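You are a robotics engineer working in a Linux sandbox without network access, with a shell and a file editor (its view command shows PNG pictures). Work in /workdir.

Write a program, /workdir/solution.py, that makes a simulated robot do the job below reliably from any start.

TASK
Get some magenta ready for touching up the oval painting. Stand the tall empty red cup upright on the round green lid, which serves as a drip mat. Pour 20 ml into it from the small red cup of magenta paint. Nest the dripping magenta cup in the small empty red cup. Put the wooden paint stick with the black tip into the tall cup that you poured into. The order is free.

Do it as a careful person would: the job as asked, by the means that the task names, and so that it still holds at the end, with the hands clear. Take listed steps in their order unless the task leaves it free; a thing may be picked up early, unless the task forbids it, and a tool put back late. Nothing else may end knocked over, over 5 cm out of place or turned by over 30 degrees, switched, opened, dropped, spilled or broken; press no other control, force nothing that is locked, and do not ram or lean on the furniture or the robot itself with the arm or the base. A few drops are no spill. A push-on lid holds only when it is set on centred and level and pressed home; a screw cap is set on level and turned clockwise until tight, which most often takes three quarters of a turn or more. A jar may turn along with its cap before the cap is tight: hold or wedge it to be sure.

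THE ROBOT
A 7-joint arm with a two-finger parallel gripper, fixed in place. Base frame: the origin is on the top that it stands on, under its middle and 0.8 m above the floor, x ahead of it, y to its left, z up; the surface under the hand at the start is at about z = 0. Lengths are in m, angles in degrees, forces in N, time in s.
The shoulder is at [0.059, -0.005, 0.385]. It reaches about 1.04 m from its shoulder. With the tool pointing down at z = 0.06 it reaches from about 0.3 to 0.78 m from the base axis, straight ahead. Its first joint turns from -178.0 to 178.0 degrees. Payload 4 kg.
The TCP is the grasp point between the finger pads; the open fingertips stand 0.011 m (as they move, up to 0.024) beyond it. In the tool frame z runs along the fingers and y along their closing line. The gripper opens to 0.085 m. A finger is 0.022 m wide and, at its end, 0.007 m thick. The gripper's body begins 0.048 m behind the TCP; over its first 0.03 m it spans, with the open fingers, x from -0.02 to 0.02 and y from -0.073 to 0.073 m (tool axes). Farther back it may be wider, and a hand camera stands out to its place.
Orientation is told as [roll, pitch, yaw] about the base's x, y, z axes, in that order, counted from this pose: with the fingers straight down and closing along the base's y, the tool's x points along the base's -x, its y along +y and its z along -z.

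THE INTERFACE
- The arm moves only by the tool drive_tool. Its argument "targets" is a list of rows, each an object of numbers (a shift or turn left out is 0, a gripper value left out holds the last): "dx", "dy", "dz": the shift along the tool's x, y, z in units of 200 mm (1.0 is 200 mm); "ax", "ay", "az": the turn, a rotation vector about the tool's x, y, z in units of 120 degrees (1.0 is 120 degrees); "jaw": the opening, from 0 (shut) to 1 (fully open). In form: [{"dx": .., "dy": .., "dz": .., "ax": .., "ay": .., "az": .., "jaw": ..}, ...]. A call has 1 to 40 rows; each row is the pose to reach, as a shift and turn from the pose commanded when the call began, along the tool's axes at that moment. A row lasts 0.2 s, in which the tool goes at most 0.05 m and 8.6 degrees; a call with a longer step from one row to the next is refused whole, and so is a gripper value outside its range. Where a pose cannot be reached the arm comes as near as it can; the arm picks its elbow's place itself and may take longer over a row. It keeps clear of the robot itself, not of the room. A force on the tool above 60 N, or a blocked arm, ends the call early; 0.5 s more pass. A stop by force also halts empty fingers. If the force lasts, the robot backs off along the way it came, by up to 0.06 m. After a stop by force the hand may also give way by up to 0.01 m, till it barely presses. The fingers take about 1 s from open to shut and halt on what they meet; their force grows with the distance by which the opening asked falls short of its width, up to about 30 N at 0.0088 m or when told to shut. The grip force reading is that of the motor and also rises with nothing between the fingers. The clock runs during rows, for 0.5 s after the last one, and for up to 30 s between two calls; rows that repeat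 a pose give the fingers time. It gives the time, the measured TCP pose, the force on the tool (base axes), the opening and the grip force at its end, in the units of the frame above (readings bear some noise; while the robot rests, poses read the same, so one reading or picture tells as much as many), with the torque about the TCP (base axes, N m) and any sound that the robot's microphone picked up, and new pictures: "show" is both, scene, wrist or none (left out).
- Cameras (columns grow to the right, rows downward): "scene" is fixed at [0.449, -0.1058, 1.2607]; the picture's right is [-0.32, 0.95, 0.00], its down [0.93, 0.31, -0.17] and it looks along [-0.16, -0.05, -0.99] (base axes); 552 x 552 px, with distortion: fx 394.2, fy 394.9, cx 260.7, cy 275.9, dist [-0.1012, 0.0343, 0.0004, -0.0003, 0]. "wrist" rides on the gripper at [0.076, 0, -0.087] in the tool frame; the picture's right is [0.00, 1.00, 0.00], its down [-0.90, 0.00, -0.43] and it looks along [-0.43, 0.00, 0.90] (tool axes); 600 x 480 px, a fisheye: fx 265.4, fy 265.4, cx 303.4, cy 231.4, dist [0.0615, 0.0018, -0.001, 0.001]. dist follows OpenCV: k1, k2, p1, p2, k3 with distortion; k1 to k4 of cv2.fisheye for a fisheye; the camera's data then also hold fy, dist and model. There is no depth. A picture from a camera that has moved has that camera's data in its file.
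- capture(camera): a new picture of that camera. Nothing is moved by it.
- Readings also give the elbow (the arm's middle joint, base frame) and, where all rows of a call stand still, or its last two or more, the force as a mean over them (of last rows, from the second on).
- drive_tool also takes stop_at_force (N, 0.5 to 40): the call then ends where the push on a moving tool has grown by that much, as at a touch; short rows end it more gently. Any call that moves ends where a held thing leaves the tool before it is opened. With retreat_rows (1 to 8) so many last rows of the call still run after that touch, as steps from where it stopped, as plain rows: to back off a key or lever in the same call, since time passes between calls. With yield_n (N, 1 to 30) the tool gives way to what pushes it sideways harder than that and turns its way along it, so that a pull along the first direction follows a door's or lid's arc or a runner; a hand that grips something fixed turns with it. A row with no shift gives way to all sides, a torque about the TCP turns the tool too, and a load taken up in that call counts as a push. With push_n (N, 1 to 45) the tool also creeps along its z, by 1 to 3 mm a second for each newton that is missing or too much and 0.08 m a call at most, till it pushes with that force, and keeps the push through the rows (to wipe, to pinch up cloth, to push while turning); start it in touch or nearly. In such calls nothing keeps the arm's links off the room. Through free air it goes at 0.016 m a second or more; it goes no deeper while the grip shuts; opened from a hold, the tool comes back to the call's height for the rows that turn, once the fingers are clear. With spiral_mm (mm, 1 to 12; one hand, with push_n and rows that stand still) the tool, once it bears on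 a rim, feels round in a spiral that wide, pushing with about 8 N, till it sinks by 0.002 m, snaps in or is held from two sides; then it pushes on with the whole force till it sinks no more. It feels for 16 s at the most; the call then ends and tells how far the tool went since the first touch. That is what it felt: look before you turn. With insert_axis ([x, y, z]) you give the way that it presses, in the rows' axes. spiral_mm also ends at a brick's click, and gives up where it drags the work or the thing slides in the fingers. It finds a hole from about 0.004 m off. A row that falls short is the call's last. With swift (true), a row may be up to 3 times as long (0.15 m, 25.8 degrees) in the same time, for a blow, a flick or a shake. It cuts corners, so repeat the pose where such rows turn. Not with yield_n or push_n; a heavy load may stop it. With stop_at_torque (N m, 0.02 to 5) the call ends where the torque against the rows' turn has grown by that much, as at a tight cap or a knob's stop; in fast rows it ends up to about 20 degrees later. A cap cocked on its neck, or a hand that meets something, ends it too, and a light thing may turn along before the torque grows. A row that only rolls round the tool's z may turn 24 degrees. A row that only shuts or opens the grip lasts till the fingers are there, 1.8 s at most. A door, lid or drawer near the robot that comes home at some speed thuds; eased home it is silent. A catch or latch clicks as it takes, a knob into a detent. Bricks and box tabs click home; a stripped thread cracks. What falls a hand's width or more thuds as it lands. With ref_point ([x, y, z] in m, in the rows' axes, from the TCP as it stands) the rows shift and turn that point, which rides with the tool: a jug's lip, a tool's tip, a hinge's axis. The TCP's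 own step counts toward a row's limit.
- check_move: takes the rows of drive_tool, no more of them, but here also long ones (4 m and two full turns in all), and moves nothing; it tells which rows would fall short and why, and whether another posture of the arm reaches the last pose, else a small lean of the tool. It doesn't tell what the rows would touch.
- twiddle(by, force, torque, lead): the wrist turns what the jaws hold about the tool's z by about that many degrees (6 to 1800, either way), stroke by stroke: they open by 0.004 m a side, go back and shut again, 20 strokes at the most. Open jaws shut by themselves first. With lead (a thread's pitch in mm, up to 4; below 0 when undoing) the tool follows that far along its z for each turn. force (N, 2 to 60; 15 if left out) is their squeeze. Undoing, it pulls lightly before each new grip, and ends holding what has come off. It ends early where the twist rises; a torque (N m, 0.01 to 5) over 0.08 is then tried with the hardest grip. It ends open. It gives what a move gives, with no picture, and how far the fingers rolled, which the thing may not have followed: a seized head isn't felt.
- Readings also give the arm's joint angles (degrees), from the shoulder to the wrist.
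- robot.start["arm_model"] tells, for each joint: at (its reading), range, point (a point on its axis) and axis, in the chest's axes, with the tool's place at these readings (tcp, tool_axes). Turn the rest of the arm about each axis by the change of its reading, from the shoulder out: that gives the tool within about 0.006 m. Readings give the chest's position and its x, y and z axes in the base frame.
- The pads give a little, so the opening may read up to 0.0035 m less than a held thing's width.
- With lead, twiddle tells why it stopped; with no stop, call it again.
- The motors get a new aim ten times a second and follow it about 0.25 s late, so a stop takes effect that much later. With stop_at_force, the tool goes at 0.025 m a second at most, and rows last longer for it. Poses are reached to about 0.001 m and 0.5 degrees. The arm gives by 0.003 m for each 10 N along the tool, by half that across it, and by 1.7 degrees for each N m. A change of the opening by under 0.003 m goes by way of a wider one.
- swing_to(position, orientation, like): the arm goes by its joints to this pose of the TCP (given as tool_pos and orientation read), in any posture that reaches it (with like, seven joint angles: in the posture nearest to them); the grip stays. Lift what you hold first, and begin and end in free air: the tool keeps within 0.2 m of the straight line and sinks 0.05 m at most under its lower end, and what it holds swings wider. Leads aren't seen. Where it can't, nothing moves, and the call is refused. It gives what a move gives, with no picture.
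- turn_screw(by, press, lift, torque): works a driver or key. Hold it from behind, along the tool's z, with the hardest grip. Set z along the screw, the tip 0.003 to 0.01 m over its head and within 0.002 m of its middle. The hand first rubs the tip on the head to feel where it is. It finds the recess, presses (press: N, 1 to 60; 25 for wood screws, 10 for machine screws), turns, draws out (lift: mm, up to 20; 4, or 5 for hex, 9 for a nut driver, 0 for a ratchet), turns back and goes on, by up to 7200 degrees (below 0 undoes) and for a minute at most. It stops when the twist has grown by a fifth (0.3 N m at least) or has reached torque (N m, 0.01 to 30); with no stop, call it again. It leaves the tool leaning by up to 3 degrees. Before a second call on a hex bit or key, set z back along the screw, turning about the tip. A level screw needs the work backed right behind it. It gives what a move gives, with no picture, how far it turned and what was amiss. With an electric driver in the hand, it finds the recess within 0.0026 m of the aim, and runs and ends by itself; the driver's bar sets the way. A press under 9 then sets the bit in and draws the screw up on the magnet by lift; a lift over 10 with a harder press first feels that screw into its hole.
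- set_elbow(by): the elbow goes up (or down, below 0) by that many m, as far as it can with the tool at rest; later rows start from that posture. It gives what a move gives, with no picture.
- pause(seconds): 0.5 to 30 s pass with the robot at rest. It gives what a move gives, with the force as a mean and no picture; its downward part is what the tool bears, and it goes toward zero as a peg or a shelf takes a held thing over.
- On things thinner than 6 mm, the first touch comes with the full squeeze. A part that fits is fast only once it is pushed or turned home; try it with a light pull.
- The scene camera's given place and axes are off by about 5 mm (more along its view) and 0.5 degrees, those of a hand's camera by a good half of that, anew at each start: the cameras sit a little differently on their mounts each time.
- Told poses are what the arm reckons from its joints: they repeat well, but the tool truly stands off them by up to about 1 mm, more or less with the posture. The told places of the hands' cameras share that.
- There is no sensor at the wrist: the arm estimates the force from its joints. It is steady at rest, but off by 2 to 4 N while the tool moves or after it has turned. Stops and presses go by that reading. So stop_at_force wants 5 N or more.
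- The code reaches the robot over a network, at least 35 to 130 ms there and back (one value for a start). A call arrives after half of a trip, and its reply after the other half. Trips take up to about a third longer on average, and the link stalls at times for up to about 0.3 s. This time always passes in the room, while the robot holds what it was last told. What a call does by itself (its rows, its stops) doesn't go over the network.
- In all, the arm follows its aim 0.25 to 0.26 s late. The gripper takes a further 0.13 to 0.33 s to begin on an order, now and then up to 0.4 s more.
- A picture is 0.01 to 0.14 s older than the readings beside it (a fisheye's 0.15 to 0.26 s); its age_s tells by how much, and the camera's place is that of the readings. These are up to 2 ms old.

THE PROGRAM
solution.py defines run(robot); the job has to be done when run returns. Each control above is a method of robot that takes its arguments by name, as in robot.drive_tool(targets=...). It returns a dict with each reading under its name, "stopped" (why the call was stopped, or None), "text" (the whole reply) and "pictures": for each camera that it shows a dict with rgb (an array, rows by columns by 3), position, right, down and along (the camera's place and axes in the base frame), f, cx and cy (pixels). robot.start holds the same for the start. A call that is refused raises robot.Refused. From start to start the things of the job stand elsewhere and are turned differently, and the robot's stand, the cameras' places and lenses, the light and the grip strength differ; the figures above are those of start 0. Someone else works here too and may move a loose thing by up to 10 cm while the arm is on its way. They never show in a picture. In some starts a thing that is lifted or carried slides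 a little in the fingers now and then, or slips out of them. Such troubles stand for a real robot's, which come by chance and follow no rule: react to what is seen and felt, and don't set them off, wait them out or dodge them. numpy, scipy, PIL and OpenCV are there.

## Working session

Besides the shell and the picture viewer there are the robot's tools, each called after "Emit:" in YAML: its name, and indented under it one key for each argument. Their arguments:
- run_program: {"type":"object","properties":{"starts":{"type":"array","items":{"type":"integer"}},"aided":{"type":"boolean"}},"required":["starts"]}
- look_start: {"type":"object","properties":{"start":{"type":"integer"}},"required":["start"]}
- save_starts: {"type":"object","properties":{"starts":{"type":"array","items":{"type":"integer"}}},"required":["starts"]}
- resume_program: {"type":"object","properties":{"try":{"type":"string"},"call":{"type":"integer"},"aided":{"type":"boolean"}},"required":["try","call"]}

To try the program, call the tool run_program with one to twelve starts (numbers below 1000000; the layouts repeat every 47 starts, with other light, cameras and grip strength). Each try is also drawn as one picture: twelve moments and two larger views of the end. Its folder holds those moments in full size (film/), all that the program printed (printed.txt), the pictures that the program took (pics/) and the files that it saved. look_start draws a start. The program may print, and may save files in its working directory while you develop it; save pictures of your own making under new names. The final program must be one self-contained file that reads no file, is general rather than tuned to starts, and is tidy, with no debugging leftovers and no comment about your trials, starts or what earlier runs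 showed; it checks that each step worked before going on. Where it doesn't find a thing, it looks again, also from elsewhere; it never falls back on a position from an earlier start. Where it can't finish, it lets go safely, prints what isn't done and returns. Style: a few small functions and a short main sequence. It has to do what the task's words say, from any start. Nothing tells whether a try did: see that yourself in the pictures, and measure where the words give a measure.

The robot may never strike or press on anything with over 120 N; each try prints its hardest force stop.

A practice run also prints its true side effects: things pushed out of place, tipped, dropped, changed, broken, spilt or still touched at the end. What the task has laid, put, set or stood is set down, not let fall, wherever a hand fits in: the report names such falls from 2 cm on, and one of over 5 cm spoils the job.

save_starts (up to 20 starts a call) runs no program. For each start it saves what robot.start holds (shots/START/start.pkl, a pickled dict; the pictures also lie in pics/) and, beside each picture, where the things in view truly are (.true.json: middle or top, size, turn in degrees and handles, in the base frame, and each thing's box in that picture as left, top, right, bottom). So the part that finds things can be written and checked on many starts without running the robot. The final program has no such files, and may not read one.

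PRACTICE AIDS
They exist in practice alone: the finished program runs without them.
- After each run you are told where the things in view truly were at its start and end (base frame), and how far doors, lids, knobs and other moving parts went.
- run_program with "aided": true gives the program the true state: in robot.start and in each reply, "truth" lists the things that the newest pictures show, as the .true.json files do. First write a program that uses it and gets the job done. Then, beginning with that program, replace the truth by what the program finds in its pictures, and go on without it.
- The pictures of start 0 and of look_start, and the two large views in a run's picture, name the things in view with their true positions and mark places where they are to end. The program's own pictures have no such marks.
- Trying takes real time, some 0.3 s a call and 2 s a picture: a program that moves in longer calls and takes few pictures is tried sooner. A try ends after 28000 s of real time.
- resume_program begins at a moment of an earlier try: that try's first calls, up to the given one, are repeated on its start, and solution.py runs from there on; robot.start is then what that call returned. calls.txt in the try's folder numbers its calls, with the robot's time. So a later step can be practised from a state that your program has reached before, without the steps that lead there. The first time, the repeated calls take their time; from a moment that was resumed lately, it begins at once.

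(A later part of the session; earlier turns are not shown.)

```bash
cd /workdir; cat src/a_geometry.py src/b_arm.py src/c_view.py
```

```text
"""Stand the tall cup on the lid, pour 20 ml of magenta into it, nest the magenta cup, add the stick.

Poses are 4x4 matrices in the base frame, lengths are in metres and angles in degrees.
"""
from collections import namedtuple
from dataclasses import dataclass

import cv2
import numpy as np
from numpy.linalg import inv, norm
from scipy import ndimage, optimize, spatial
from scipy.spatial.transform import Rotation

SHOULDER = np.array([0.06, 0.0, 0.385])
UPPER_ARM, FOREARM, HAND_LENGTH = 0.4208, 0.3143, 0.31
MAX_GAP = 0.085


class Trouble(Exception):
    """A step did not go as planned; the message says how."""


class Lost(Trouble):
    """The thing is not in the fingers."""


class Stuck(Trouble):
    """The step cannot go on from the present grip, or with the thing lying as it does."""


# ---------------------------------------------------------------- poses

def shift(x=0.0, y=0.0, z=0.0):
    x, y, z = np.broadcast_arrays(x, y, z)
    pose = np.tile(np.eye(4), x.shape + (1, 1))
    pose[..., :3, 3] = np.stack([x, y, z], -1)
    return pose


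def twist(vector):
    """The turn by a rotation vector."""
    vector = np.asarray(vector, float)
    pose = shift(np.zeros(vector.shape[:-1]))
    turns = Rotation.from_rotvec(vector.reshape(-1, 3), degrees=True)
    pose[..., :3, :3] = turns.as_matrix().reshape(vector.shape + (3,))
    return pose


def yaw(angle):
    return twist(np.multiply.outer(angle, [0, 0, 1]))


def pitch(angle):
    """Tips the z axis toward the x axis."""
    return twist(np.multiply.outer(angle, [0, 1, 0]))


def lean(angle):
    """The hand pointing down with its camera toward +x, the fingers leaning that way by angle."""
    return pitch(-np.asarray(angle)) @ np.diag([1.0, -1, -1, 1])


def place(pose):
    return pose[..., :3, 3]


def turn_of(pose):
    vectors = Rotation.from_matrix(pose[..., :3, :3].reshape(-1, 3, 3)).as_rotvec(degrees=True)
    return vectors.reshape(pose.shape[:-2] + (3,))


def apply(pose, points):
    return points @ np.swapaxes(pose[..., :3, :3], -1, -2) + place(pose)[..., None, :]


def bearing(vector):
    return np.degrees(np.arctan2(vector[..., 1], vector[..., 0]))


def wrap(angle):
    return (angle + 180) % 360 - 180


def heading(pose):
    """Where the camera's side of the hand faces."""
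    return bearing(pose[..., :3, 1]) + 90


def ring(radius, z=0.0, count=36):
    angle = np.linspace(0, 2 * np.pi, count, endpoint=False)
    x, y, z = np.broadcast_arrays(np.multiply.outer(radius, np.cos(angle)),
                                  np.multiply.outer(radius, np.sin(angle)), np.asarray(z)[..., None])
    return np.stack([x, y, z], -1)


def blend(a, b, part):
    part = np.asarray(part)[..., None]
    pose = a @ twist(part * turn_of(inv(a) @ b))
    pose[..., :3, 3] = place(a) + part * (place(b) - place(a))
    return pose


def resample(path, parts):
    """The poses at these parts (0 to 1) of a path's length."""
    marks = np.r_[0, np.cumsum(row_counts(path))]
    index = np.interp(parts * marks[-1], marks, np.arange(len(path)))
    leg = np.minimum(index.astype(int), len(path) - 2)
    return blend(path[leg], path[leg + 1], index - leg)


def densify(path, rows=0.4):
    """The path's own poses and enough between them to test it for collisions."""
    path = np.asarray(path)
    count = int(row_counts(path).sum() / rows) + 2
    return np.concatenate([path, resample(path, np.linspace(0, 1, count))])


def row_counts(path):
    """How many rows each leg of a path takes at full speed."""
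    legs = inv(path[:-1]) @ path[1:]
    return np.maximum(norm(place(legs), axis=-1) / 0.048, norm(turn_of(legs), axis=-1) / 8.3) + 1e-6


# ---------------------------------------------------------------- the arm

def arm_posture(pose):
    """Wrist and elbow for this tool pose with the elbow up, and the wrist's bend."""
    wrist = place(pose) - HAND_LENGTH * pose[..., :3, 2]
    span = norm(wrist - SHOULDER, axis=-1, keepdims=True)
    along = (wrist - SHOULDER) / span
    up = [0, 0, 1] - along[..., 2:] * along
    part = (UPPER_ARM ** 2 - FOREARM ** 2 + span ** 2) / (2 * span)
    rise = np.sqrt(np.maximum(UPPER_ARM ** 2 - part ** 2, 0))
    elbow = SHOULDER + part * along + rise * up / norm(up, axis=-1, keepdims=True)
    cosine = np.sum((wrist - elbow) * pose[..., :3, 2], -1) / norm(wrist - elbow, axis=-1)
    return wrist, elbow, np.degrees(np.arccos(np.clip(cosine, -1, 1)))


def swivel(pose):
    """How far the camera is turned from facing away from the shoulder."""
    return wrap(heading(pose) - bearing(arm_posture(pose)[0] - SHOULDER))


def joint_strain(pose):
    """0 where elbow and wrist have ample room, 1 where one of them comes to its end."""
    wrist, _, bend = arm_posture(pose)
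    span = norm(wrist - SHOULDER, axis=-1)
    return np.max([(span - 0.68) / 0.053, (0.31 - span) / 0.055, (bend - 90) / 23], axis=0).clip(min=0)


def within_reach(pose):
    """The pose, moved toward or away from the shoulder if a joint would be near its end."""
    out = (place(pose) - SHOULDER) * [1, 1, 0]
    steps = np.maximum(np.arange(-40, 40) * 0.008, min(0.18 - norm(out), 0))
    options = shift(*np.outer(out / norm(out), steps)) @ pose
    return options[np.argmin(np.maximum(joint_strain(options), 0.6) + np.abs(steps))]


def swing(start, goal, height):
    """A path round the shoulder from above the start to above the goal, nowhere lower than the height."""
    part = np.linspace(0, 1, 16)
    ends = np.array([start, goal])
    offsets = place(ends) - SHOULDER
    radius = np.interp(part, [0, 1], norm(offsets[:, :2], axis=1))
    angle = np.radians(np.interp(part, [0, 1], bearing(offsets)))
    facing = bearing(offsets) + wrap(heading(ends) - bearing(offsets))
    attitudes = yaw(-facing) @ shift(*-place(ends).T) @ ends
    z = np.maximum(np.interp(part, [0, 1], place(ends)[:, 2]), height)
    spots = shift(SHOULDER[0] + radius * np.cos(angle), SHOULDER[1] + radius * np.sin(angle), z)
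    poses = spots @ yaw(np.interp(part, [0, 1], facing)) @ blend(*attitudes, part)
    return np.array([within_reach(pose) for pose in poses])


def arc(start, goal, height):
    over = swing(start, goal, height)
    climb = np.linspace(0, 1, 6)
    return np.concatenate([blend(start, over[0], climb[:-1]), over, blend(over[-1], goal, climb[1:])])


class Arm:
    """Drives the robot along paths of tool poses."""

    def __init__(self, robot):
        self.robot = robot
        self.note(robot.start)

    def note(self, reply):
        self.reply = reply
        self.gap = reply["finger_gap"]
        self.pose = shift(*reply["tool_pos"])
        turn = Rotation.from_euler("xyz", reply["orientation"], degrees=True)
        self.pose[:3, :3] = turn.as_matrix() @ np.diag([-1, 1, -1])

    def rows(self, path):
        steps = inv(self.pose) @ path
        turns = turn_of(steps)
        for before, turn in zip(turns, turns[1:]):
            if norm(turn - before) > 180:
                turn *= 1 - 360 / norm(turn)  # goes on past half a turn instead of jumping back
        values = np.c_[place(steps) / 0.2, turns / 120]
        return [dict(zip(("dx", "dy", "dz", "ax", "ay", "az"), row)) for row in values.tolist()]

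    def can_follow(self, path):
        path = np.array([self.pose, *path])
        count = int(np.clip(row_counts(path).sum() / 1.5, 2, 40))
        try:
            reply = self.robot.check_move(targets=self.rows(resample(path, np.linspace(0, 1, count + 1)[1:])))
        except self.robot.Refused:
            return False
        return "fall short" not in reply["text"]

    def follow(self, path, speed=1.0, **options):
        """Moves through the poses, easing in and out; says whether a force limit ended the move."""
        path = np.array([self.pose, *path])
        length = row_counts(path).sum()
        legs = int(np.ceil(length / min(28 * speed, 19)))
        count = int(np.ceil(length / legs / speed / 0.8)) + 1
        pace = np.minimum(np.minimum(np.arange(1, count + 1), np.arange(count, 0, -1)), count / 5)
        parts = np.r_[np.cumsum(pace) / pace.sum(), 1]
        for leg in range(legs):
            poses = resample(path, (leg + parts) / legs)
            self.note(self.robot.drive_tool(targets=self.rows(poses), **options))
            stopped = self.reply["stopped"]
            if stopped and "stop_at_force" in options and "as was asked" in stopped:
                return True
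            if stopped and "left the tool" in stopped:
                raise Lost(stopped)
            error = inv(self.pose) @ poses[-1]
            if stopped or norm(place(error)) > 0.006 or norm(turn_of(error)) > 3:
                raise Trouble(stopped or "the arm fell short of its aim")
        return False

    def set_gap(self, gap):
        self.note(self.robot.drive_tool(targets=[{"jaw": min(gap / MAX_GAP, 1.0)}]))
        self.pause(1.0)

    def pause(self, seconds):
        self.note(self.robot.pause(seconds=seconds))

    def is_wound(self):
        _, shoulder, upper_arm, *_ = self.reply["joint angles"]
        return shoulder < 0 or abs(upper_arm) > 35

    def unwind(self):
        """Brings the empty hand, camera outward, into the posture that leaves the joints most room."""
        here = bearing(place(self.pose) - SHOULDER)
        for angle in np.clip([here, here + 30, here - 30, 0], -80, 80).tolist():
            position = place(shift(*SHOULDER[:2]) @ yaw(angle) @ shift(0.46, 0, 0.37))
            try:
                return self.note(self.robot.swing_to(position=position.tolist(), orientation=[0, 0, wrap(angle + 180)],
                                                     like=[angle, 22, 0, 85, 0, 73, 0]))
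            except self.robot.Refused:
                continue


# ---------------------------------------------------------------- pictures

TABLE, WOOD, STRIP, RED, MAGENTA, GREEN, PALE, WHITE, BLACK, SEEN = (1 << bit for bit in range(10))
PAPER_RGB = np.array([168, 138, 101], np.float32)
ZOOM = 2


def hand_shape(gap):
    """Spheres (x, y, z, radius) in the tool frame that cover the hand at this opening."""
    tip = np.interp(gap, [0, 0.03, 0.06, MAX_GAP], [0.024, 0.0235, 0.019, 0.011])
    side = gap / 2
    half = [(x, side + 0.004, tip - back, 0.005) for x in (-0.006, 0.006) for back in (0.005, 0.013, 0.021)]
    half += [(0, side + 0.006, tip - 0.033, 0.012), (0, side + 0.014, tip - 0.052, 0.018),
             (0, side / 2 + 0.034, -0.068, 0.02), (0, side / 2 + 0.012, -0.066, 0.023),
             (0, 0.03, -0.085, 0.028), (0.06, 0.026, -0.151, 0.024)]
    middle = [(0, 0, -0.075, 0.027), (-0.042, 0, -0.1, 0.022), (0.08, 0, -0.1, 0.021), (0.05, 0, -0.115, 0.02)]
    middle += [(0, 0, z, 0.04) for z in (-0.115, -0.15, -0.19, -0.23)] + [(0, 0, -0.275, 0.05), (0, 0, -0.31, 0.055)]
    return np.array(half + [(x, -y, z, radius) for x, y, z, radius in half] + middle)


def balanced(rgb, paper):
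    """The picture with its colours scaled so that the table paper is PAPER_RGB, and the paper's own colour."""
    rgb = cv2.GaussianBlur(rgb.astype(np.float32), (0, 0), 0.7)
    hue, saturation, value = cv2.split(cv2.cvtColor(rgb, cv2.COLOR_RGB2HSV))
    brown = (hue > 15) & (hue < 50) & (saturation > 0.25) & (saturation < 0.65) & (value > 70)
    if brown.mean() > 0.03:
        paper = np.median(rgb[brown], axis=0)
    overexposed = rgb[..., 0] > 250
    rgb *= PAPER_RGB / paper
    rgb[overexposed, 0] = np.maximum(rgb[overexposed, 0], 1.1 * rgb[overexposed, 1])
    return rgb, paper


def colour_classes(rgb, strip_width):
    hue, saturation, value = cv2.split(cv2.cvtColor(rgb, cv2.COLOR_RGB2HSV))

    def tinted(middle, spread, weakest, strongest, darkest):
        return ((np.abs(wrap(hue - middle)) < spread) & (saturation > weakest)
                & (saturation <= strongest) & (value > darkest))

    table = tinted(34, 13, 0.26, 0.62, 40).astype(np.uint8)
    blue = rgb[..., 2].clip(max=255).astype(np.uint8)
    bright_strip = blue > 1.3 * cv2.morphologyEx(blue, cv2.MORPH_OPEN, np.ones((strip_width,) * 2, np.uint8))
    classes = {TABLE: cv2.erode(table, np.ones((5, 5), np.uint8)),
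               WOOD: tinted(34, 14, 0.15, 0.28, 130),
               STRIP: bright_strip & (saturation < 0.36) & (value > 140),
               RED: tinted(6, 13, 0.58, 1, 25),
               MAGENTA: tinted(330, 21, 0.2, 1, 45),
               GREEN: tinted(145, 30, 0.22, 1, 30),
               PALE: (saturation <= 0.2) & (value > 42),
               WHITE: (saturation <= 0.2) & (value > 110),
               BLACK: (value < 80) & (saturation < 0.35)}
    return sum(mask.astype(np.uint16) * np.uint16(bit) for bit, mask in classes.items())


class View:
    """A picture of the wrist camera, its pixels sorted into colour classes."""

    def __init__(self, picture, hand, gap, paper, mount):
        self.hand = hand
        self.lens = {key: picture[key] for key in ("f", "fy", "cx", "cy", "dist")}
        self.pose = shift(*picture["position"])
        self.pose[:3, :3] = np.transpose([picture[axis] for axis in ("right", "down", "along")])
        self.pose = self.pose @ mount
        self.rgb, self.paper = balanced(picture["rgb"], paper)
        strip_width = int(ZOOM * self.lens["f"] * 0.026 / max(place(self.pose)[2], 0.1))
        self.classes = colour_classes(cv2.resize(self.rgb, None, fx=ZOOM, fy=ZOOM), strip_width)
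        seen = self.free_pixels(hand, gap)
        self.classes = np.where(seen, self.classes | SEEN, 0).astype(np.uint16)

    def free_pixels(self, hand, gap):
        """The part of the picture that shows neither the hand nor the lens's dark border."""
        free = np.zeros(self.classes.shape, np.uint8)
        scale = 1.15 * ZOOM * self.lens["f"]
        cv2.circle(free, (int(ZOOM * self.lens["cx"]), int(ZOOM * self.lens["cy"])), int(scale), 1, -1)
        spheres = hand_shape(gap)
        spheres = spheres[spheres[:, 2] > -0.09]
        centres = apply(hand, spheres[:, :3])
        sizes = scale * np.arcsin(spheres[:, 3] / norm(centres - place(self.pose), axis=1))
        for centre, size in zip(ZOOM * self.pixels(centres), sizes):
            cv2.circle(free, tuple(centre.astype(int).tolist()), int(size), 0, -1)
        side = np.array([(x, 0.47 * gap, z) for x, z in ((0.011, 0.024), (-0.011, 0.024), (-0.011, -0.02))])
        slot = apply(hand, np.r_[side, side[::-1] * [1, -1, 1]])
        cv2.fillPoly(free, [(ZOOM * self.pixels(slot)).astype(np.int32)], 1)
        free[[0, -1]] = free[:, [0, -1]] = 0
        return free > 0

    def pixels(self, points):
        x, y, z = np.moveaxis((points - place(self.pose)) @ self.pose[:3, :3], -1, 0)
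        off_axis = np.hypot(x, y) + 1e-9
        angle = np.arctan2(off_axis, z)
        bent = np.polyval([*self.lens["dist"][3::-1], 1], np.minimum(angle, 1.5) ** 2) * angle / off_axis
        return np.stack([self.lens["f"] * x * bent + self.lens["cx"], self.lens["fy"] * y * bent + self.lens["cy"]], -1)

    def hide(self, points):
        """Leaves out the part of the picture that a body with these points covers."""
        hull = cv2.convexHull((ZOOM * self.pixels(points)).astype(np.int32))
        cv2.fillConvexPoly(self.classes, hull, 0)
        cv2.polylines(self.classes, [hull], True, 0, 6 * ZOOM)

    def classes_at(self, points):
        index = np.clip((self.pixels(points) + 0.5) * ZOOM, 0, np.array(self.classes.shape[::-1]) - 1).astype(int)
        return self.classes[index[..., 1], index[..., 0]]

    def colours_at(self, points):
        """The colours at a two-dimensional array of points."""
        return cv2.remap(self.rgb, self.pixels(points).astype(np.float32), None, cv2.INTER_LINEAR)


def table_grid(step, z=0.0):
    """Points all over the part of the room that the arm can reach."""
    x, y = np.meshgrid(np.arange(-0.3, 1.2, step), np.arange(-1.0, 1.0, step), indexing="ij")
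    return np.stack([x, y, np.full_like(x, z)], -1)


def paper_marks(views):
    """Pairs of views, each with the places where both of them put the same marks on the table paper."""
    grid = table_grid(0.002)
    maps = []
    for view in views:
        grey = view.colours_at(grid).mean(axis=-1)
        detail = cv2.GaussianBlur(grey, (0, 0), 0.8) - cv2.GaussianBlur(grey, (0, 0), 5)
        paper = cv2.blur((view.classes_at(grid) & TABLE > 0).astype(np.float32), (15, 15)) > 0.85
        maps.append((view, np.clip(128 + 4 * detail, 0, 255).astype(np.uint8), paper))
    for index, (first, image, paper) in enumerate(maps):
        for second, other, other_paper in maps[:index]:
            corners = cv2.goodFeaturesToTrack(image, 40, 0.05, 12, mask=(paper & other_paper).astype(np.uint8))
            if corners is None:
                continue
            there, found, misfit = cv2.calcOpticalFlowPyrLK(image, other, corners, None, winSize=(15, 15), maxLevel=1)
            good = (found[:, 0] > 0) & (misfit[:, 0] < 12) & (norm(there - corners, axis=-1)[:, 0] < 8)
            yield [(view, grid[0, 0] + 0.002 * spots[good, 0] @ [[0, 1, 0], [1, 0, 0]])
                   for view, spots in ((first, corners), (second, there))]


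def mount_error(views):
    """How the camera truly sits against its told pose, found by making the views agree on the table."""
    pairs = [[(view.pose, apply(inv(view.pose), marks)) for view, marks in pair] for pair in paper_marks(views)]

    def correction(values):
        return shift(*0.003 * values[:3]) @ twist(0.3 * values[3:])

    def on_table(camera, sights):
        rays = sights @ camera[:3, :3].T
        return place(camera)[:2] - rays[:, :2] * place(camera)[2] / rays[:, 2:]

    def misfits(values):
        fix = correction(values)
        gaps = [on_table(a @ fix, a_sights) - on_table(b @ fix, b_sights) for (a, a_sights), (b, b_sights) in pairs]
        return np.concatenate([values / 2, *(gap.ravel() / 0.001 for gap in gaps)])

    rough = optimize.least_squares(misfits, np.zeros(6), loss="soft_l1").x
    return correction(optimize.least_squares(misfits, rough, loss="cauchy").x)
```

```bash
cd /workdir; cat src/d_find.py src/e_map.py
```

```text
# ---------------------------------------------------------------- finding things

Patch = namedtuple("Patch", "points classes wanted enough")

PAINTING_AXES = np.array([0.1935, 0.125])
STICK_TIP, STICK_END = 0.012, -0.138
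EDGE_STEPS = (0.001, 0.002, 0.0035)


@dataclass(eq=False)
class Thing:
    """A thing's frame is at its foot; the stick's lies in the black tip, with x pointing out of that end."""
    name: str
    radius: float
    height: float
    body: np.ndarray
    signs: list  # what shows it whichever way it is turned
    outline: list
    flank: tuple = ()  # what shows only from the side
    angles: range = range(1)
    open_gap: float = 0.0
    hold_gap: float = 0.0
    sag: float = 0.0  # how far it may sink in the fingers when it is lifted
    marks: np.ndarray = None  # lines of points across a pattern on it that shows while it is held
    gloss: int = 1  # highlights narrower than so many points are no part of the pattern
    firmness: float = 0.0  # how unlikely it is to turn a little in the fingers
    play: tuple = (0.01, 7)  # the shift and turn in the fingers that do not call for a new plan
    axis: tuple = (0, 0, 1)


def edge_patches(outline, classes, inside=True):
    """The classes are seen on one side of outline(margin) and not on the other."""
    return [Patch(np.concatenate([outline(side * step) for step in EDGE_STEPS]), classes, (side < 0) == inside, 1)
            for side in (-1, 1)]


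def red_cup(name, radius, foot, height, rim, signs, **grasp):
    """The signs are rings on the cup's mouth: (share of its radius, classes, share of the ring that shows them)."""
    body = ring(np.r_[foot / 2, np.linspace(foot, radius, 5)], np.r_[0, np.linspace(0, height, 5)], 16).reshape(-1, 3)
    signs = [Patch(ring(share * radius, height, 9), classes, True, enough) for share, classes, enough in signs]
    glare = 0.0017 if rim == PALE else 0.0003  # a white rim looks this much wider than it is
    outline = edge_patches(lambda margin: ring(radius + glare + margin, height), rim)
    flank = (Patch(ring(0.8 * foot, 0.2 * height, 5), RED, True, 0.04),)
    return Thing(name, radius, height, body, signs, outline, flank, **grasp)


def stick_outline(margin):
    half = 0.009 + margin
    sides = [(x, y, 0.002) for x in np.linspace(STICK_END + 0.012, 0, 14) for y in (-half, half)]
    ends = [(x, y, 0.002) for x in (STICK_END - margin, STICK_TIP + margin) for y in (-0.002, 0, 0.002)]
    return np.array(sides + ends)


def painting_outline(margin, z=0.064, count=60):
    return ring(1.0, z, count) * [*(PAINTING_AXES + margin), 1]


TALL = red_cup("tall cup", 0.036, 0.024, 0.085, PALE, [(0.4, PALE | MAGENTA | WOOD, 0.8), (0.8, WHITE | WOOD, 0.6)],
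               open_gap=0.082, hold_gap=0.0645, sag=0.018)
SPARE = red_cup("small empty cup", 0.024, 0.016, 0.048, PALE, [(0.4, PALE, 0.8)], open_gap=0.064, hold_gap=0.0415)
PAINT = red_cup("magenta cup", 0.024, 0.016, 0.048, PALE | MAGENTA, [(0.4, MAGENTA, 0.8)],
                open_gap=0.064, hold_gap=0.0405, firmness=0.008, play=(0.005, 2.5),
                marks=ring(np.arange(0.019, 0.0281, 0.0005), 0.048, 60))
LID = Thing("green lid", 0.0445, 0.01, ring(np.linspace(0.01, 0.0445, 4), 0.01, 24).reshape(-1, 3),
            signs=[Patch(ring(radius, 0.01, 5), GREEN, True, 0.9) for radius in (0.015, 0.033)],
            outline=edge_patches(lambda margin: ring(0.0445 + 1.5 * margin, 0.01), GREEN))
STICK = Thing("paint stick", 0.009, 0.002, stick_outline(0),
              signs=[Patch(ring(0.003, 0.002, 4), BLACK, True, 0.5),
                     Patch(ring(0.022, 0.002, 8), TABLE | WOOD, True, 0.6)],
              outline=[Patch(place(shift(np.linspace(STICK_END + 0.01, -0.04, 7), 0, 0.002)), STRIP, True, 0.9),
                       Patch(stick_outline(0.01), TABLE | WOOD, True, 0.6),
                       *edge_patches(stick_outline, STRIP | BLACK | PALE)],
              angles=range(0, 360, 5), open_gap=0.032, hold_gap=0.0166, axis=(1, 0, 0),
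              gloss=4, firmness=0.002, play=(0.035, 15),
              marks=place(shift(np.arange(-0.03, 0.008, 0.001)[:, None], np.linspace(-0.006, 0.006, 13), 0.002)))
UPTURNED_STICK = [Patch(ring(0.003, 0.002, 4), STRIP, True, 0.9), *STICK.signs[1:]]  # its underside bears no paint
PAINTING = Thing("painting", 0.125, 0.066,
                 np.concatenate([painting_outline(0, 0.06, 240)]
                                + [painting_outline(-inset, 0.066, 240) for inset in np.arange(0, 0.125, 0.006)]),
                 signs=[Patch(ring(radius, 0.066, 8), TABLE | WOOD | PALE, False, 0.7) for radius in (0.05, 0.1)],
                 outline=edge_patches(lambda margin: painting_outline(2.5 * margin), TABLE | WOOD, inside=False),
                 angles=range(0, 180, 10))


def over_painting(points, painting, margin=0.0):
    local = (points[..., :2] - place(painting)[:2]) @ painting[:2, :2]
    return norm(local / (PAINTING_AXES + margin), axis=-1) < 1


def agreement(views, patches, poses, painting=None, floor=0.0):
    """How well (0 to 1) the views, the steep ones most, bear out a thing at each pose."""
    scores = np.ones(len(poses))
    for patch in patches:
        alive = np.flatnonzero(scores > floor)
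        points = apply(poses[alive], patch.points)
        seen_share, right_share = np.full(len(alive), 0.001 * len(views)), 0
        for view in views:
            camera = place(view.pose)
            classes = view.classes_at(points)
            seen = classes & SEEN > 0
            if painting is not None:
                part = (camera[2] - PAINTING.height) / (camera[2] - points[..., 2:])
                seen &= (part[..., 0] > 1) | ~over_painting(camera + part * (points - camera), painting, 0.003)
            sight = camera - place(poses)[alive]
            weight = (sight[:, 2] / norm(sight, axis=1)) ** 4
            seen_share += weight * seen.mean(axis=1)
            right_share += weight * (seen & ((classes & patch.classes > 0) == patch.wanted)).mean(axis=1)
        scores[alive] *= np.minimum(right_share / seen_share / patch.enough, 1)
    return scores


def best_near(score, pose, spread):
    """The pose near this one that scores best, and its score; spread is the doubt in its shift and turn."""
    random = np.random.default_rng(0)
    mean, scatter = np.zeros(6), np.diag(np.square(spread))
    for _ in range(8):
        trials = random.multivariate_normal(mean, scatter, 15 * np.count_nonzero(spread) ** 2)
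        best = trials[np.argsort(score(pose @ shift(*trials.T[:3]) @ twist(trials[:, 3:])))[-len(trials) // 7:]]
        mean, scatter = best.mean(axis=0), 0.15 * scatter + np.cov(best.T)
    pose = pose @ shift(*mean[:3]) @ twist(mean[3:])
    return pose, score(pose[None])[0]


def refine(views, patches, pose, spread, painting=None):
    return best_near(lambda poses: agreement(views, patches, poses, painting), pose, spread)


def search(views, thing, signs, spots, painting=None):
    """The best pose for a thing that shows the signs at about one of the spots, and its score."""
    poses = shift(*spots.T)
    poses = poses[agreement(views, signs, poses, painting, floor=0.4) > 0.4]
    poses = (poses[:, None] @ yaw(list(thing.angles))).reshape(-1, 4, 4)
    scores = agreement(views, signs + thing.outline, poses, painting, floor=0.15)
    spread = [0.004, 0.004, 0, 0, 0, 3 * (len(thing.angles) > 1)]
    fits = [(None, 0.0)]
    while len(fits) < 4 and len(poses) and scores.max() > 0.4 * fits[-1][1]:
        best = poses[scores.argmax()]
        fits.append(refine(views, signs + thing.outline, best, spread, painting))
        scores[norm(place(poses) - place(best), axis=1) < 0.04] = 0
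    return max(fits, key=lambda fit: fit[1])


def pattern(view, thing, poses):
    """How the brightness changes along the marks of a thing at each pose, as unit vectors."""
    points = apply(poses, thing.marks.reshape(-1, 3))
    green = np.log(view.colours_at(points)[..., 1] + 20).reshape(-1, *thing.marks.shape[:2])
    changes = np.diff(ndimage.grey_opening(green, (1, thing.gloss, thing.gloss)), axis=1)
    changes = (changes / np.sqrt(np.square(changes).sum(axis=1, keepdims=True) + 0.02)).reshape(len(poses), -1)
    return changes / norm(changes, axis=1, keepdims=True).clip(min=2)


def track(view, thing, known, grip):
    """The grip with which a held thing's pattern best matches the known one, and how well (0 to 1)."""
    def likeness(hands):
        return pattern(view, thing, hands @ inv(grip)) @ known

    def likeness_unturned(hands):
        return likeness(hands) - thing.firmness * norm(turn_of(inv(hand) @ hands), axis=1) ** 2

    hand, play = view.hand, [0.001, 0.001, 0.001, 1, 1, 1]
    steady = best_near(likeness_unturned, hand, play)
    slides = shift(*np.outer(np.arange(-0.016, 0.0161, 0.002), thing.axis @ grip[:3, :3]).T)
    slips = (pitch(np.arange(-32, 33, 2))[:, None] @ slides).reshape(-1, 4, 4)
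    slipped = np.concatenate([hand @ shift(y=side) @ slips for side in (-0.0012, 0, 0.0012)])
    moved = best_near(likeness, slipped[likeness(slipped).argmax()], play)
    fitted, score = moved if moved[1] > steady[1] + 0.08 else steady
    return grip @ inv(fitted) @ hand, score


# ---------------------------------------------------------------- free space

class Clutter:
    """Whatever stands on the table, as the cells that no view has seen the table paper through."""

    CELL = 0.01

    def __init__(self, views):
        self.cells = table_grid(self.CELL)[:, :, None] + np.outer(np.arange(0.005, 0.27, self.CELL), [0, 0, 1])
        self.solid = np.ones(self.cells.shape[:3], bool)
        paper = sum(view.classes_at(self.cells[:, :, 0]) & TABLE for view in views) >= 2
        parts, _ = ndimage.label(ndimage.binary_opening(paper))
        main = parts == np.bincount(parts[parts > 0]).argmax()
        self.table = cv2.fillConvexPoly(np.zeros(main.shape, np.uint8), cv2.convexHull(np.argwhere(main.T)), 1) > 0
        self.solid &= ndimage.binary_dilation(self.table, iterations=5)[..., None]
        for view in views:
            self.carve(view)

    def carve(self, view):
        self.solid[self.solid] = view.classes_at(self.cells[self.solid]) & TABLE == 0

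    def on_table(self, points):
        index = np.round((points[..., :2] - self.cells[0, 0, 0, :2]) / self.CELL).astype(int)
        return ndimage.binary_dilation(self.table, iterations=3)[tuple(np.clip(index, 0, np.array(self.table.shape) - 1).T)]

    def erase(self, is_known):
        self.solid[self.solid] = ~is_known(self.cells[self.solid])

    def surface(self):
        """The outer cells of what rises from the table, with all that may jut out from the tall pieces."""
        rising = np.logical_and.accumulate(self.solid, axis=2) & ndimage.binary_erosion(self.table, iterations=2)[..., None]
        rising = ndimage.binary_opening(rising, np.ones((2, 2, 1)))
        near_tall = ndimage.distance_transform_edt(~rising[..., 12]) <= 6
        kept = ndimage.binary_dilation(rising, iterations=2, mask=self.solid) | (self.solid & near_tall[..., None])
        return self.cells[kept & ~ndimage.binary_erosion(kept)]


def over_stand(points):
    return (np.abs(points[..., :2] - [0.015, 0.044]) < [0.125, 0.194]).all(axis=-1)


def stand_points():
    """The robot's plate, the camera's pole and the arm's column."""
    plate = np.mgrid[-0.09:0.12:22j, -0.13:0.218:36j, 0.02:0.1:5j].reshape(3, -1).T
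    pole = ring(0.03, np.arange(0.1, 1.0, 0.015), 12) + [-0.052, 0.17, 0]
    column = ring(0.05, np.arange(0.1, 0.44, 0.015), 16) + SHOULDER * [1, 1, 0]
    return np.concatenate([plate, pole.reshape(-1, 3), column.reshape(-1, 3)])


class Room:
    """Tells how much room the hand, the forearm and a held thing have along a path."""

    def __init__(self, points):
        self.tree = spatial.cKDTree(points)

    def around(self, points, ample):
        return self.tree.query(points, distance_upper_bound=ample)[0].clip(max=ample)

    def hand_gaps(self, path, gap, ample):
        """The least distance to an obstacle, up to ample, for each part of the hand and the forearm."""
        poses = densify(path)
        spheres = hand_shape(gap)
        centres = apply(poses, spheres[:, :3])
        table = np.where(spheres[:, 3] > 0.012, centres[..., 2], 1)
        wrist, elbow, _ = arm_posture(poses)
        forearm = self.around(np.linspace(wrist, elbow, 6, axis=1)[:, 1:], ample + 0.055) - 0.055
        hand = np.minimum(self.around(centres, ample + 0.055), table) - spheres[:, 3]
        return np.c_[hand, forearm].min(axis=0).clip(max=ample)

    def load_gap(self, path, load, ample):
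        """The same for a held thing, given as points in the tool frame."""
        return self.around(apply(densify(path), load), ample).min()


def strain(path):
    """0 where all joints have ample room along the whole path, 1 where one of them comes to its end."""
    poses = densify(path)
    return max(joint_strain(poses).max(), (np.abs(swivel(poses)).max() - 60) / 105)
```

```bash
cd /workdir; cat src/f_bench.py src/h_job.py
```

```text
# ---------------------------------------------------------------- looking and planning

# The way to the work and the way out are tool poses; grip is the tool's pose in the frame of the thing handled.
Move = namedtuple("Move", "anchor grip way_in way_out dislike", defaults=[0.0])
HEADINGS = np.arange(0, 360, 10)
FOUND = 0.45
WORK_ROOM, TRAVEL_ROOM = 0.03, 0.045
TARGET_ML, TOLERANCE_ML = 20.0, 4.5
POURING_ANGLE, ML_PER_DEGREE = 60.5, 0.85  # tipped this far, the small cup keeps 15 of its 35 ml


def from_shoulder(angle, radius, z, side=0.0):
    return shift(*SHOULDER[:2]) @ yaw(angle) @ shift(radius, side, z)


def middle(thing, pose):
    return place(pose @ shift((STICK_TIP + STICK_END) / 2 if thing is STICK else 0))


def load_of(thing, grip):
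    """The held thing as points in the tool frame."""
    return apply(inv(grip), np.unique(np.r_[thing.body, thing.body - [0, 0, thing.sag]], axis=0))


class Bench:
    """What the robot knows of the table, of the thing in its hand and of how far the job has come."""

    def __init__(self, arm):
        self.arm = arm
        self.paper, self.mount = PAPER_RGB, np.eye(4)
        self.clutter = None
        self.poses = {}
        self.held = self.grip = self.way_back = self.pattern = self.view_past_load = None
        self.used_grips = []
        self.handled = set()  # things known to lie where the hand left or lost them
        self.poured, self.pouring_angle = 0.0, POURING_ANGLE
        self.stick_is_in = False

    def shoot(self):
        return self.arm.robot.capture(camera="wrist")["pictures"]["wrist"], self.arm.pose, self.arm.gap

    def develop(self, shot):
        view = View(*shot, self.paper, self.mount)
        self.paper = view.paper
        if self.clutter:
            self.clutter.carve(view)
        return view

    def look(self):
        return self.develop(self.shoot())

    def visit(self, poses, count):
        """Pictures from the first poses that the arm can reach, keeping above all clutter."""
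        shots = []
        for pose in poses:
            path = arc(self.arm.pose, within_reach(pose), 0.3)
            if len(shots) < count and self.arm.can_follow(path):
                self.arm.follow(path)
                shots.append(self.shoot())
        return shots

    def sweep(self, offset=0):
        """Pictures of the whole table."""
        angles = np.array([-80, -40, 0, 40, 80]) + offset
        near = from_shoulder(angles, 0.32, 0.36) @ yaw([-30, 50, -50, 50, -10]) @ lean(0)
        far = from_shoulder(angles[::-1], 0.5, 0.36) @ lean(30)
        return self.visit([*near, *far], 10)

    def inspect(self, target, count):
        """Views of a place on the table from above, the hand being empty."""
        offset = target - SHOULDER
        radius = norm(offset[:2])
        attitude = lean(np.interp(radius, [0.35, 0.7, 0.9], [5, 25, 45]))
        stations = [(-0.13, 0.12), (-0.13, -0.12), (-0.06, 0), (0.03, -0.1), (0.03, 0.1), (0.1, 0)]
        poses = [from_shoulder(bearing(offset), radius + out, 0.29, side) @ attitude for out, side in stations]
        return [self.develop(shot) for shot in self.visit(poses, count)]

    def survey(self):
        """Calibrates the camera, maps the clutter and finds the painting and the things of the job."""
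        shots = self.sweep()
        self.mount = mount_error([self.develop(shot) for shot in shots])
        views = [self.develop(shot) for shot in shots]
        self.clutter = Clutter(views)
        for thing in (PAINTING, TALL, PAINT, SPARE, LID, STICK):
            self.search_table(thing, views)

    def search(self, thing, signs, views, spots, least_score):
        """Notes where the thing is, if it shows at one of the spots; says whether it does."""
        painting = None if thing is PAINTING else self.poses.get(PAINTING)
        if thing is SPARE and TALL in self.poses:
            spots = spots[norm((spots - place(self.poses[TALL]))[:, :2], axis=1) > TALL.radius + 0.01]
        pose, score = search(views, thing, signs, spots, painting)
        if score > least_score:
            self.poses[thing] = pose
        return score > least_score

    def search_table(self, thing, views):
        self.handled.discard(thing)
        spots = table_grid(0.025 if thing is PAINTING else 0.008).reshape(-1, 3)
        return self.search(thing, [*thing.flank, *thing.signs], views, spots[self.clutter.on_table(spots)], FOUND / 2)

    def search_near(self, thing, views):
        """Looks for the thing as far from its last place as someone may have moved it."""
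        spots = np.mgrid[-0.15:0.15:0.006, -0.15:0.15:0.006, 0:1].reshape(3, -1).T
        spots = place(self.poses[thing]) + spots[norm(spots, axis=1) < 0.15]
        if self.search(thing, thing.signs, views, spots, FOUND):
            return True
        return thing is STICK and thing in self.handled and self.search(thing, UPTURNED_STICK, views, spots, FOUND)

    def locate(self, thing, count=2):
        """Finds the thing afresh: near its last place, else anywhere on the table."""
        for offset in (15, -15, None):
            if thing in self.poses and self.search_near(thing, self.inspect(middle(thing, self.poses[thing]), count)):
                if self.arm.is_wound():
                    self.arm.unwind()
                return self.poses[thing]
            if offset:
                self.search_table(thing, [self.develop(shot) for shot in self.sweep(offset)])
        raise Trouble(f"the {thing.name} is not to be seen")

    def confirm(self, thing, views):
        """Refines the thing's pose from close views; says whether it is still where it was."""
        spread = [0.003, 0.003, 0, 0, 0, 1.5 * (thing is STICK)]
        pose, score = refine(views, thing.outline, self.poses[thing], spread, self.poses.get(PAINTING))
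        still = score > FOUND and norm(place(pose) - place(self.poses[thing])) < 0.012
        if still:
            self.poses[thing] = pose
        return still

    def held_pose(self):
        return self.arm.pose @ inv(self.grip)

    def share_in_sight(self, thing, hand):
        """How much of the thing's rim the camera would see, past the held thing, with the hand at this pose."""
        view = self.view_past_load
        rim = apply(view.hand @ inv(hand) @ self.poses[thing], ring(thing.radius, thing.height))
        return np.mean(view.classes_at(rim) & SEEN > 0)

    def share_at_risk(self, spot):
        """How much of the place below the spot is painting or lies beyond the table's edge."""
        around = spot + ring(0.07, 0, 12)
        at_risk = ~self.clutter.on_table(around)
        if PAINTING in self.poses:
            at_risk |= over_painting(around, self.poses[PAINTING])
        return at_risk.mean()

    def stands_on(self, thing, base, tolerance):
        if thing is self.held or thing not in self.poses or base not in self.poses:
            return False
        return norm((place(self.poses[thing]) - place(self.poses[base]))[:2]) < tolerance

    def room(self, *ignored):
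        """All obstacles but the held thing and the ignored ones."""
        clutter = self.clutter
        clutter.erase(over_stand)
        points = [stand_points()]
        for thing, pose in self.poses.items():
            if thing is self.held:
                continue
            body = apply(pose, thing.body)
            footprint = spatial.cKDTree(body[:, :2])
            clutter.erase(lambda cells: footprint.query(cells[:, :2], distance_upper_bound=0.014)[0] < 1)
            if thing not in ignored and thing is not LID:
                points.append(body)
        return Room(np.concatenate(points + [clutter.surface()]))

    def travel(self, room, goal, then=()):
        """Goes to the goal by the lowest clear way, if the arm can do that and then go on; says whether it can."""
        arm = self.arm
        for height in np.arange(0.1, 0.42, 0.04):
            over = swing(arm.pose, goal, height)
            gap = room.hand_gaps(over, arm.gap, TRAVEL_ROOM).min()
            if self.held:
                gap = min(gap, room.load_gap(over, load_of(self.held, self.grip), TRAVEL_ROOM))
            if gap > TRAVEL_ROOM - 0.001:
                break
        way = arc(arm.pose, goal, height)
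        if not arm.can_follow([*way, *then]):
            return False
        arm.follow(way, 0.55 if self.held else 1.0)
        return True

    def approach(self, ranking):
        """Brings the hand to the start of the best move that the arm can make, and returns that move."""
        room = self.room()
        for _, move in ranking[:25]:
            if self.travel(room, move.way_in[0], [*move.way_in[1:], *move.way_out]):
                self.used_grips += [] if move.grip is None else [move.grip]
                return move
        raise Stuck("the hand has no clear way there")


def cost(room, thing, move, taking=False):
    """Near 0 for a move with ample room, infinite for one that cannot be made."""
    path = np.array([*move.way_in, *move.way_out])
    effort = strain(path)
    if effort > 1:
        return np.inf
    overhead = within_reach(shift(z=0.12) @ path[0])
    gaps = room.hand_gaps([overhead, *path], thing.open_gap, WORK_ROOM)
    if move.grip is not None:
        carried = [move.way_in[-1], *move.way_out] if taking else move.way_in
        gaps = np.r_[gaps, room.load_gap(carried, apply(inv(move.grip), thing.body), WORK_ROOM)]
    if gaps.min() < -0.006:
        return np.inf
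    crowding = (1 - gaps / WORK_ROOM) ** 2
    return move.dislike + crowding.max() + 3 * crowding.mean() + 1500 * max(0.003 - gaps.min(), 0) + 0.6 * effort ** 3


def ranked(room, thing, moves, taking=False):
    costs = [cost(room, thing, move, taking) for move in moves]
    return [(costs[index], moves[index]) for index in np.argsort(costs) if np.isfinite(costs[index])]


# ---------------------------------------------------------------- the job

def clear_lid(bench):
    """Draws the lid out from under the painting far enough for the tall cup to stand on its middle."""
    for _ in range(3):
        bench.locate(LID)
        travel = way_from_painting(bench, LID, TALL.radius + 0.01)
        if norm(travel) < 0.006:
            return
        slide(bench, LID, 0.018 * travel[:2] / norm(travel), travel)
    raise Trouble("the lid stays under the painting")


def find_tall_cup(bench):
    """Looks at the tall cup from two sides and returns the views."""
    views = bench.inspect(place(bench.poses[TALL]), 2)
    if not bench.search_near(TALL, views):
        raise Trouble("the tall cup is not to be seen")
    return views


def find_lid_under_cup(bench, views):
    for view in views:
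        view.hide(apply(bench.poses[TALL], TALL.body))
    if not bench.confirm(LID, views) and not bench.search_near(LID, views):
        del bench.poses[LID]
    if not bench.stands_on(TALL, LID, LID.radius):
        bench.poses[TALL][2, 3] = 0


def stand_tall_cup(bench):
    if bench.held is not TALL:
        if not bench.stands_on(TALL, LID, LID.radius):
            clear_lid(bench)
        bench.locate(TALL, 3)
        take(bench, TALL, cradle_grips(), [STAND])
    path = bring(bench, STAND)(STAND.path)
    bench.arm.follow(path[:2], 0.4)
    bench.arm.follow(path[2:], 0.1, stop_at_force=8)
    release(bench, bench.poses[LID] @ STAND.path[-1])
    find_lid_under_cup(bench, find_tall_cup(bench))


def clear_spare(bench):
    """Sets the small empty cup just clear of the painting if it stands under it."""
    bench.locate(SPARE)
    travel = way_from_painting(bench, SPARE, SPARE.radius + 0.012)
    if norm(travel) > 0.006:
        way_out = grasp(bench, SPARE, rim_grips(-40, -30, -20, 10, 20, 30, 40, 50), [])
        bench.arm.follow([*way_out[:2], shift(z=-0.004) @ way_out[1]], 0.1)
        release(bench, shift(*travel) @ bench.poses[SPARE])


def take_paint(bench, jobs):
    if bench.held is not PAINT:
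        clear_spare(bench)
        bench.locate(PAINT)
        take(bench, PAINT, rim_grips(-20, -10, 0, 10, 20), jobs)


def pour_paint(bench):
    """Tipping to the same angle again pours no more, so a pour during which the cup slid is simply repeated."""
    take_paint(bench, [POUR, NEST])
    tip(bench, bring(bench, POUR))
    bench.poured = paint_volume(watch_pour(bench), bench.poses[TALL])
    if bench.poured < TARGET_ML - TOLERANCE_ML:
        bench.pouring_angle += min(TARGET_ML - bench.poured, 6) / ML_PER_DEGREE


def nest_cups(bench):
    take_paint(bench, [NEST])
    path = bring(bench, NEST)(NEST.path)
    bench.arm.follow(path[:2], 0.3)
    touched = bench.arm.follow([shift(z=-0.008) @ path[2]], 0.06, stop_at_force=5)
    if not touched or place(bench.arm.pose)[2] > place(path[2])[2] + 0.017:
        raise Trouble("the magenta cup does not sink into the empty one")
    release(bench, bench.poses[SPARE] @ NEST.path[-1])
    if not bench.confirm(PAINT, [bench.look()]):
        del bench.poses[PAINT]


def draw_stick_out(bench):
    """Draws the stick over free table to a place where the hand gets at it better."""
    room, pose = bench.room(STICK), bench.poses[STICK]

    def price(travel):
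        swept = apply(shift(*np.linspace(0.3 * travel, travel, 8).T) @ pose, STICK.body)
        grasps = shift(*travel) @ pose @ [grip for grip, _ in stick_grips()]
        taking = min(5, *(cost(room, STICK, Move(None, None, [backed(grasp), grasp], [])) for grasp in grasps))
        return taking + norm(place(grasps[0]) - SHOULDER) + 1000 * (0.025 - room.around(swept, 0.025).min())

    slide(bench, STICK, (-0.07, 0), min(ring(0.11, 0, 12), key=price))


def add_stick(bench):
    if bench.held is not STICK:
        bench.locate(STICK, 3)
        try:
            take(bench, STICK, stick_grips(), [DIP])
        except Stuck:
            return draw_stick_out(bench)
    try:
        path = bring(bench, DIP)(DIP.path)
        bench.arm.follow(path[:1], 0.6)
        bench.arm.follow(path[1:], 0.3)
    except Lost as trouble:
        print(f"add_stick: {trouble}")
    release(bench, shift(*place(bench.held_pose())[:2]))
    views = find_tall_cup(bench)
    bench.stick_is_in = stick_shows(views, bench.poses[TALL])
    find_lid_under_cup(bench, views)


def steps_left(bench):
    """The steps still to do, those with the held thing first."""
    steps = [(stand_tall_cup, TALL, bench.stands_on(TALL, LID, 0.012)),
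             (pour_paint, PAINT, bench.poured >= TARGET_ML - TOLERANCE_ML),
             (nest_cups, PAINT, bench.stands_on(PAINT, SPARE, 0.008)),
             (add_stick, STICK, bench.stick_is_in)]
    return [step for step, thing, done in sorted(steps, key=lambda step: step[1] is not bench.held) if not done]


def recover(bench, trouble):
    """Gets the hand clear, and empty unless the step can go on with what it holds."""
    arm = bench.arm
    try:
        if bench.held and isinstance(trouble, Lost):
            release(bench, bench.poses[bench.held])
        elif bench.held and isinstance(trouble, Stuck):
            put_back(bench)
        elif place(arm.pose)[2] < 0.15:
            arm.follow([shift(z=0.06) @ arm.pose if bench.held else backed(arm.pose)], 0.3)
        if not bench.held:
            arm.follow([within_reach(shift(z=max(0.3 - place(arm.pose)[2], 0.01)) @ arm.pose)], 0.7)
    except Trouble as further:
        print(f"While getting clear: {further}")
    if not bench.held:
        arm.set_gap(MAX_GAP)
        arm.unwind()


def run(robot):
    bench = Bench(Arm(robot))
    bench.arm.unwind()
    bench.survey()
    tries = []
    while (steps := steps_left(bench)) and tries.count(steps[0]) < 5:
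        tries.append(steps[0])
        try:
            steps[0](bench)
        except Trouble as trouble:
            print(f"{steps[0].__name__}: {trouble}")
            recover(bench, trouble)
    if steps:
        recover(bench, Stuck())
        print("Not done:", ", ".join(step.__name__ for step in steps))
```

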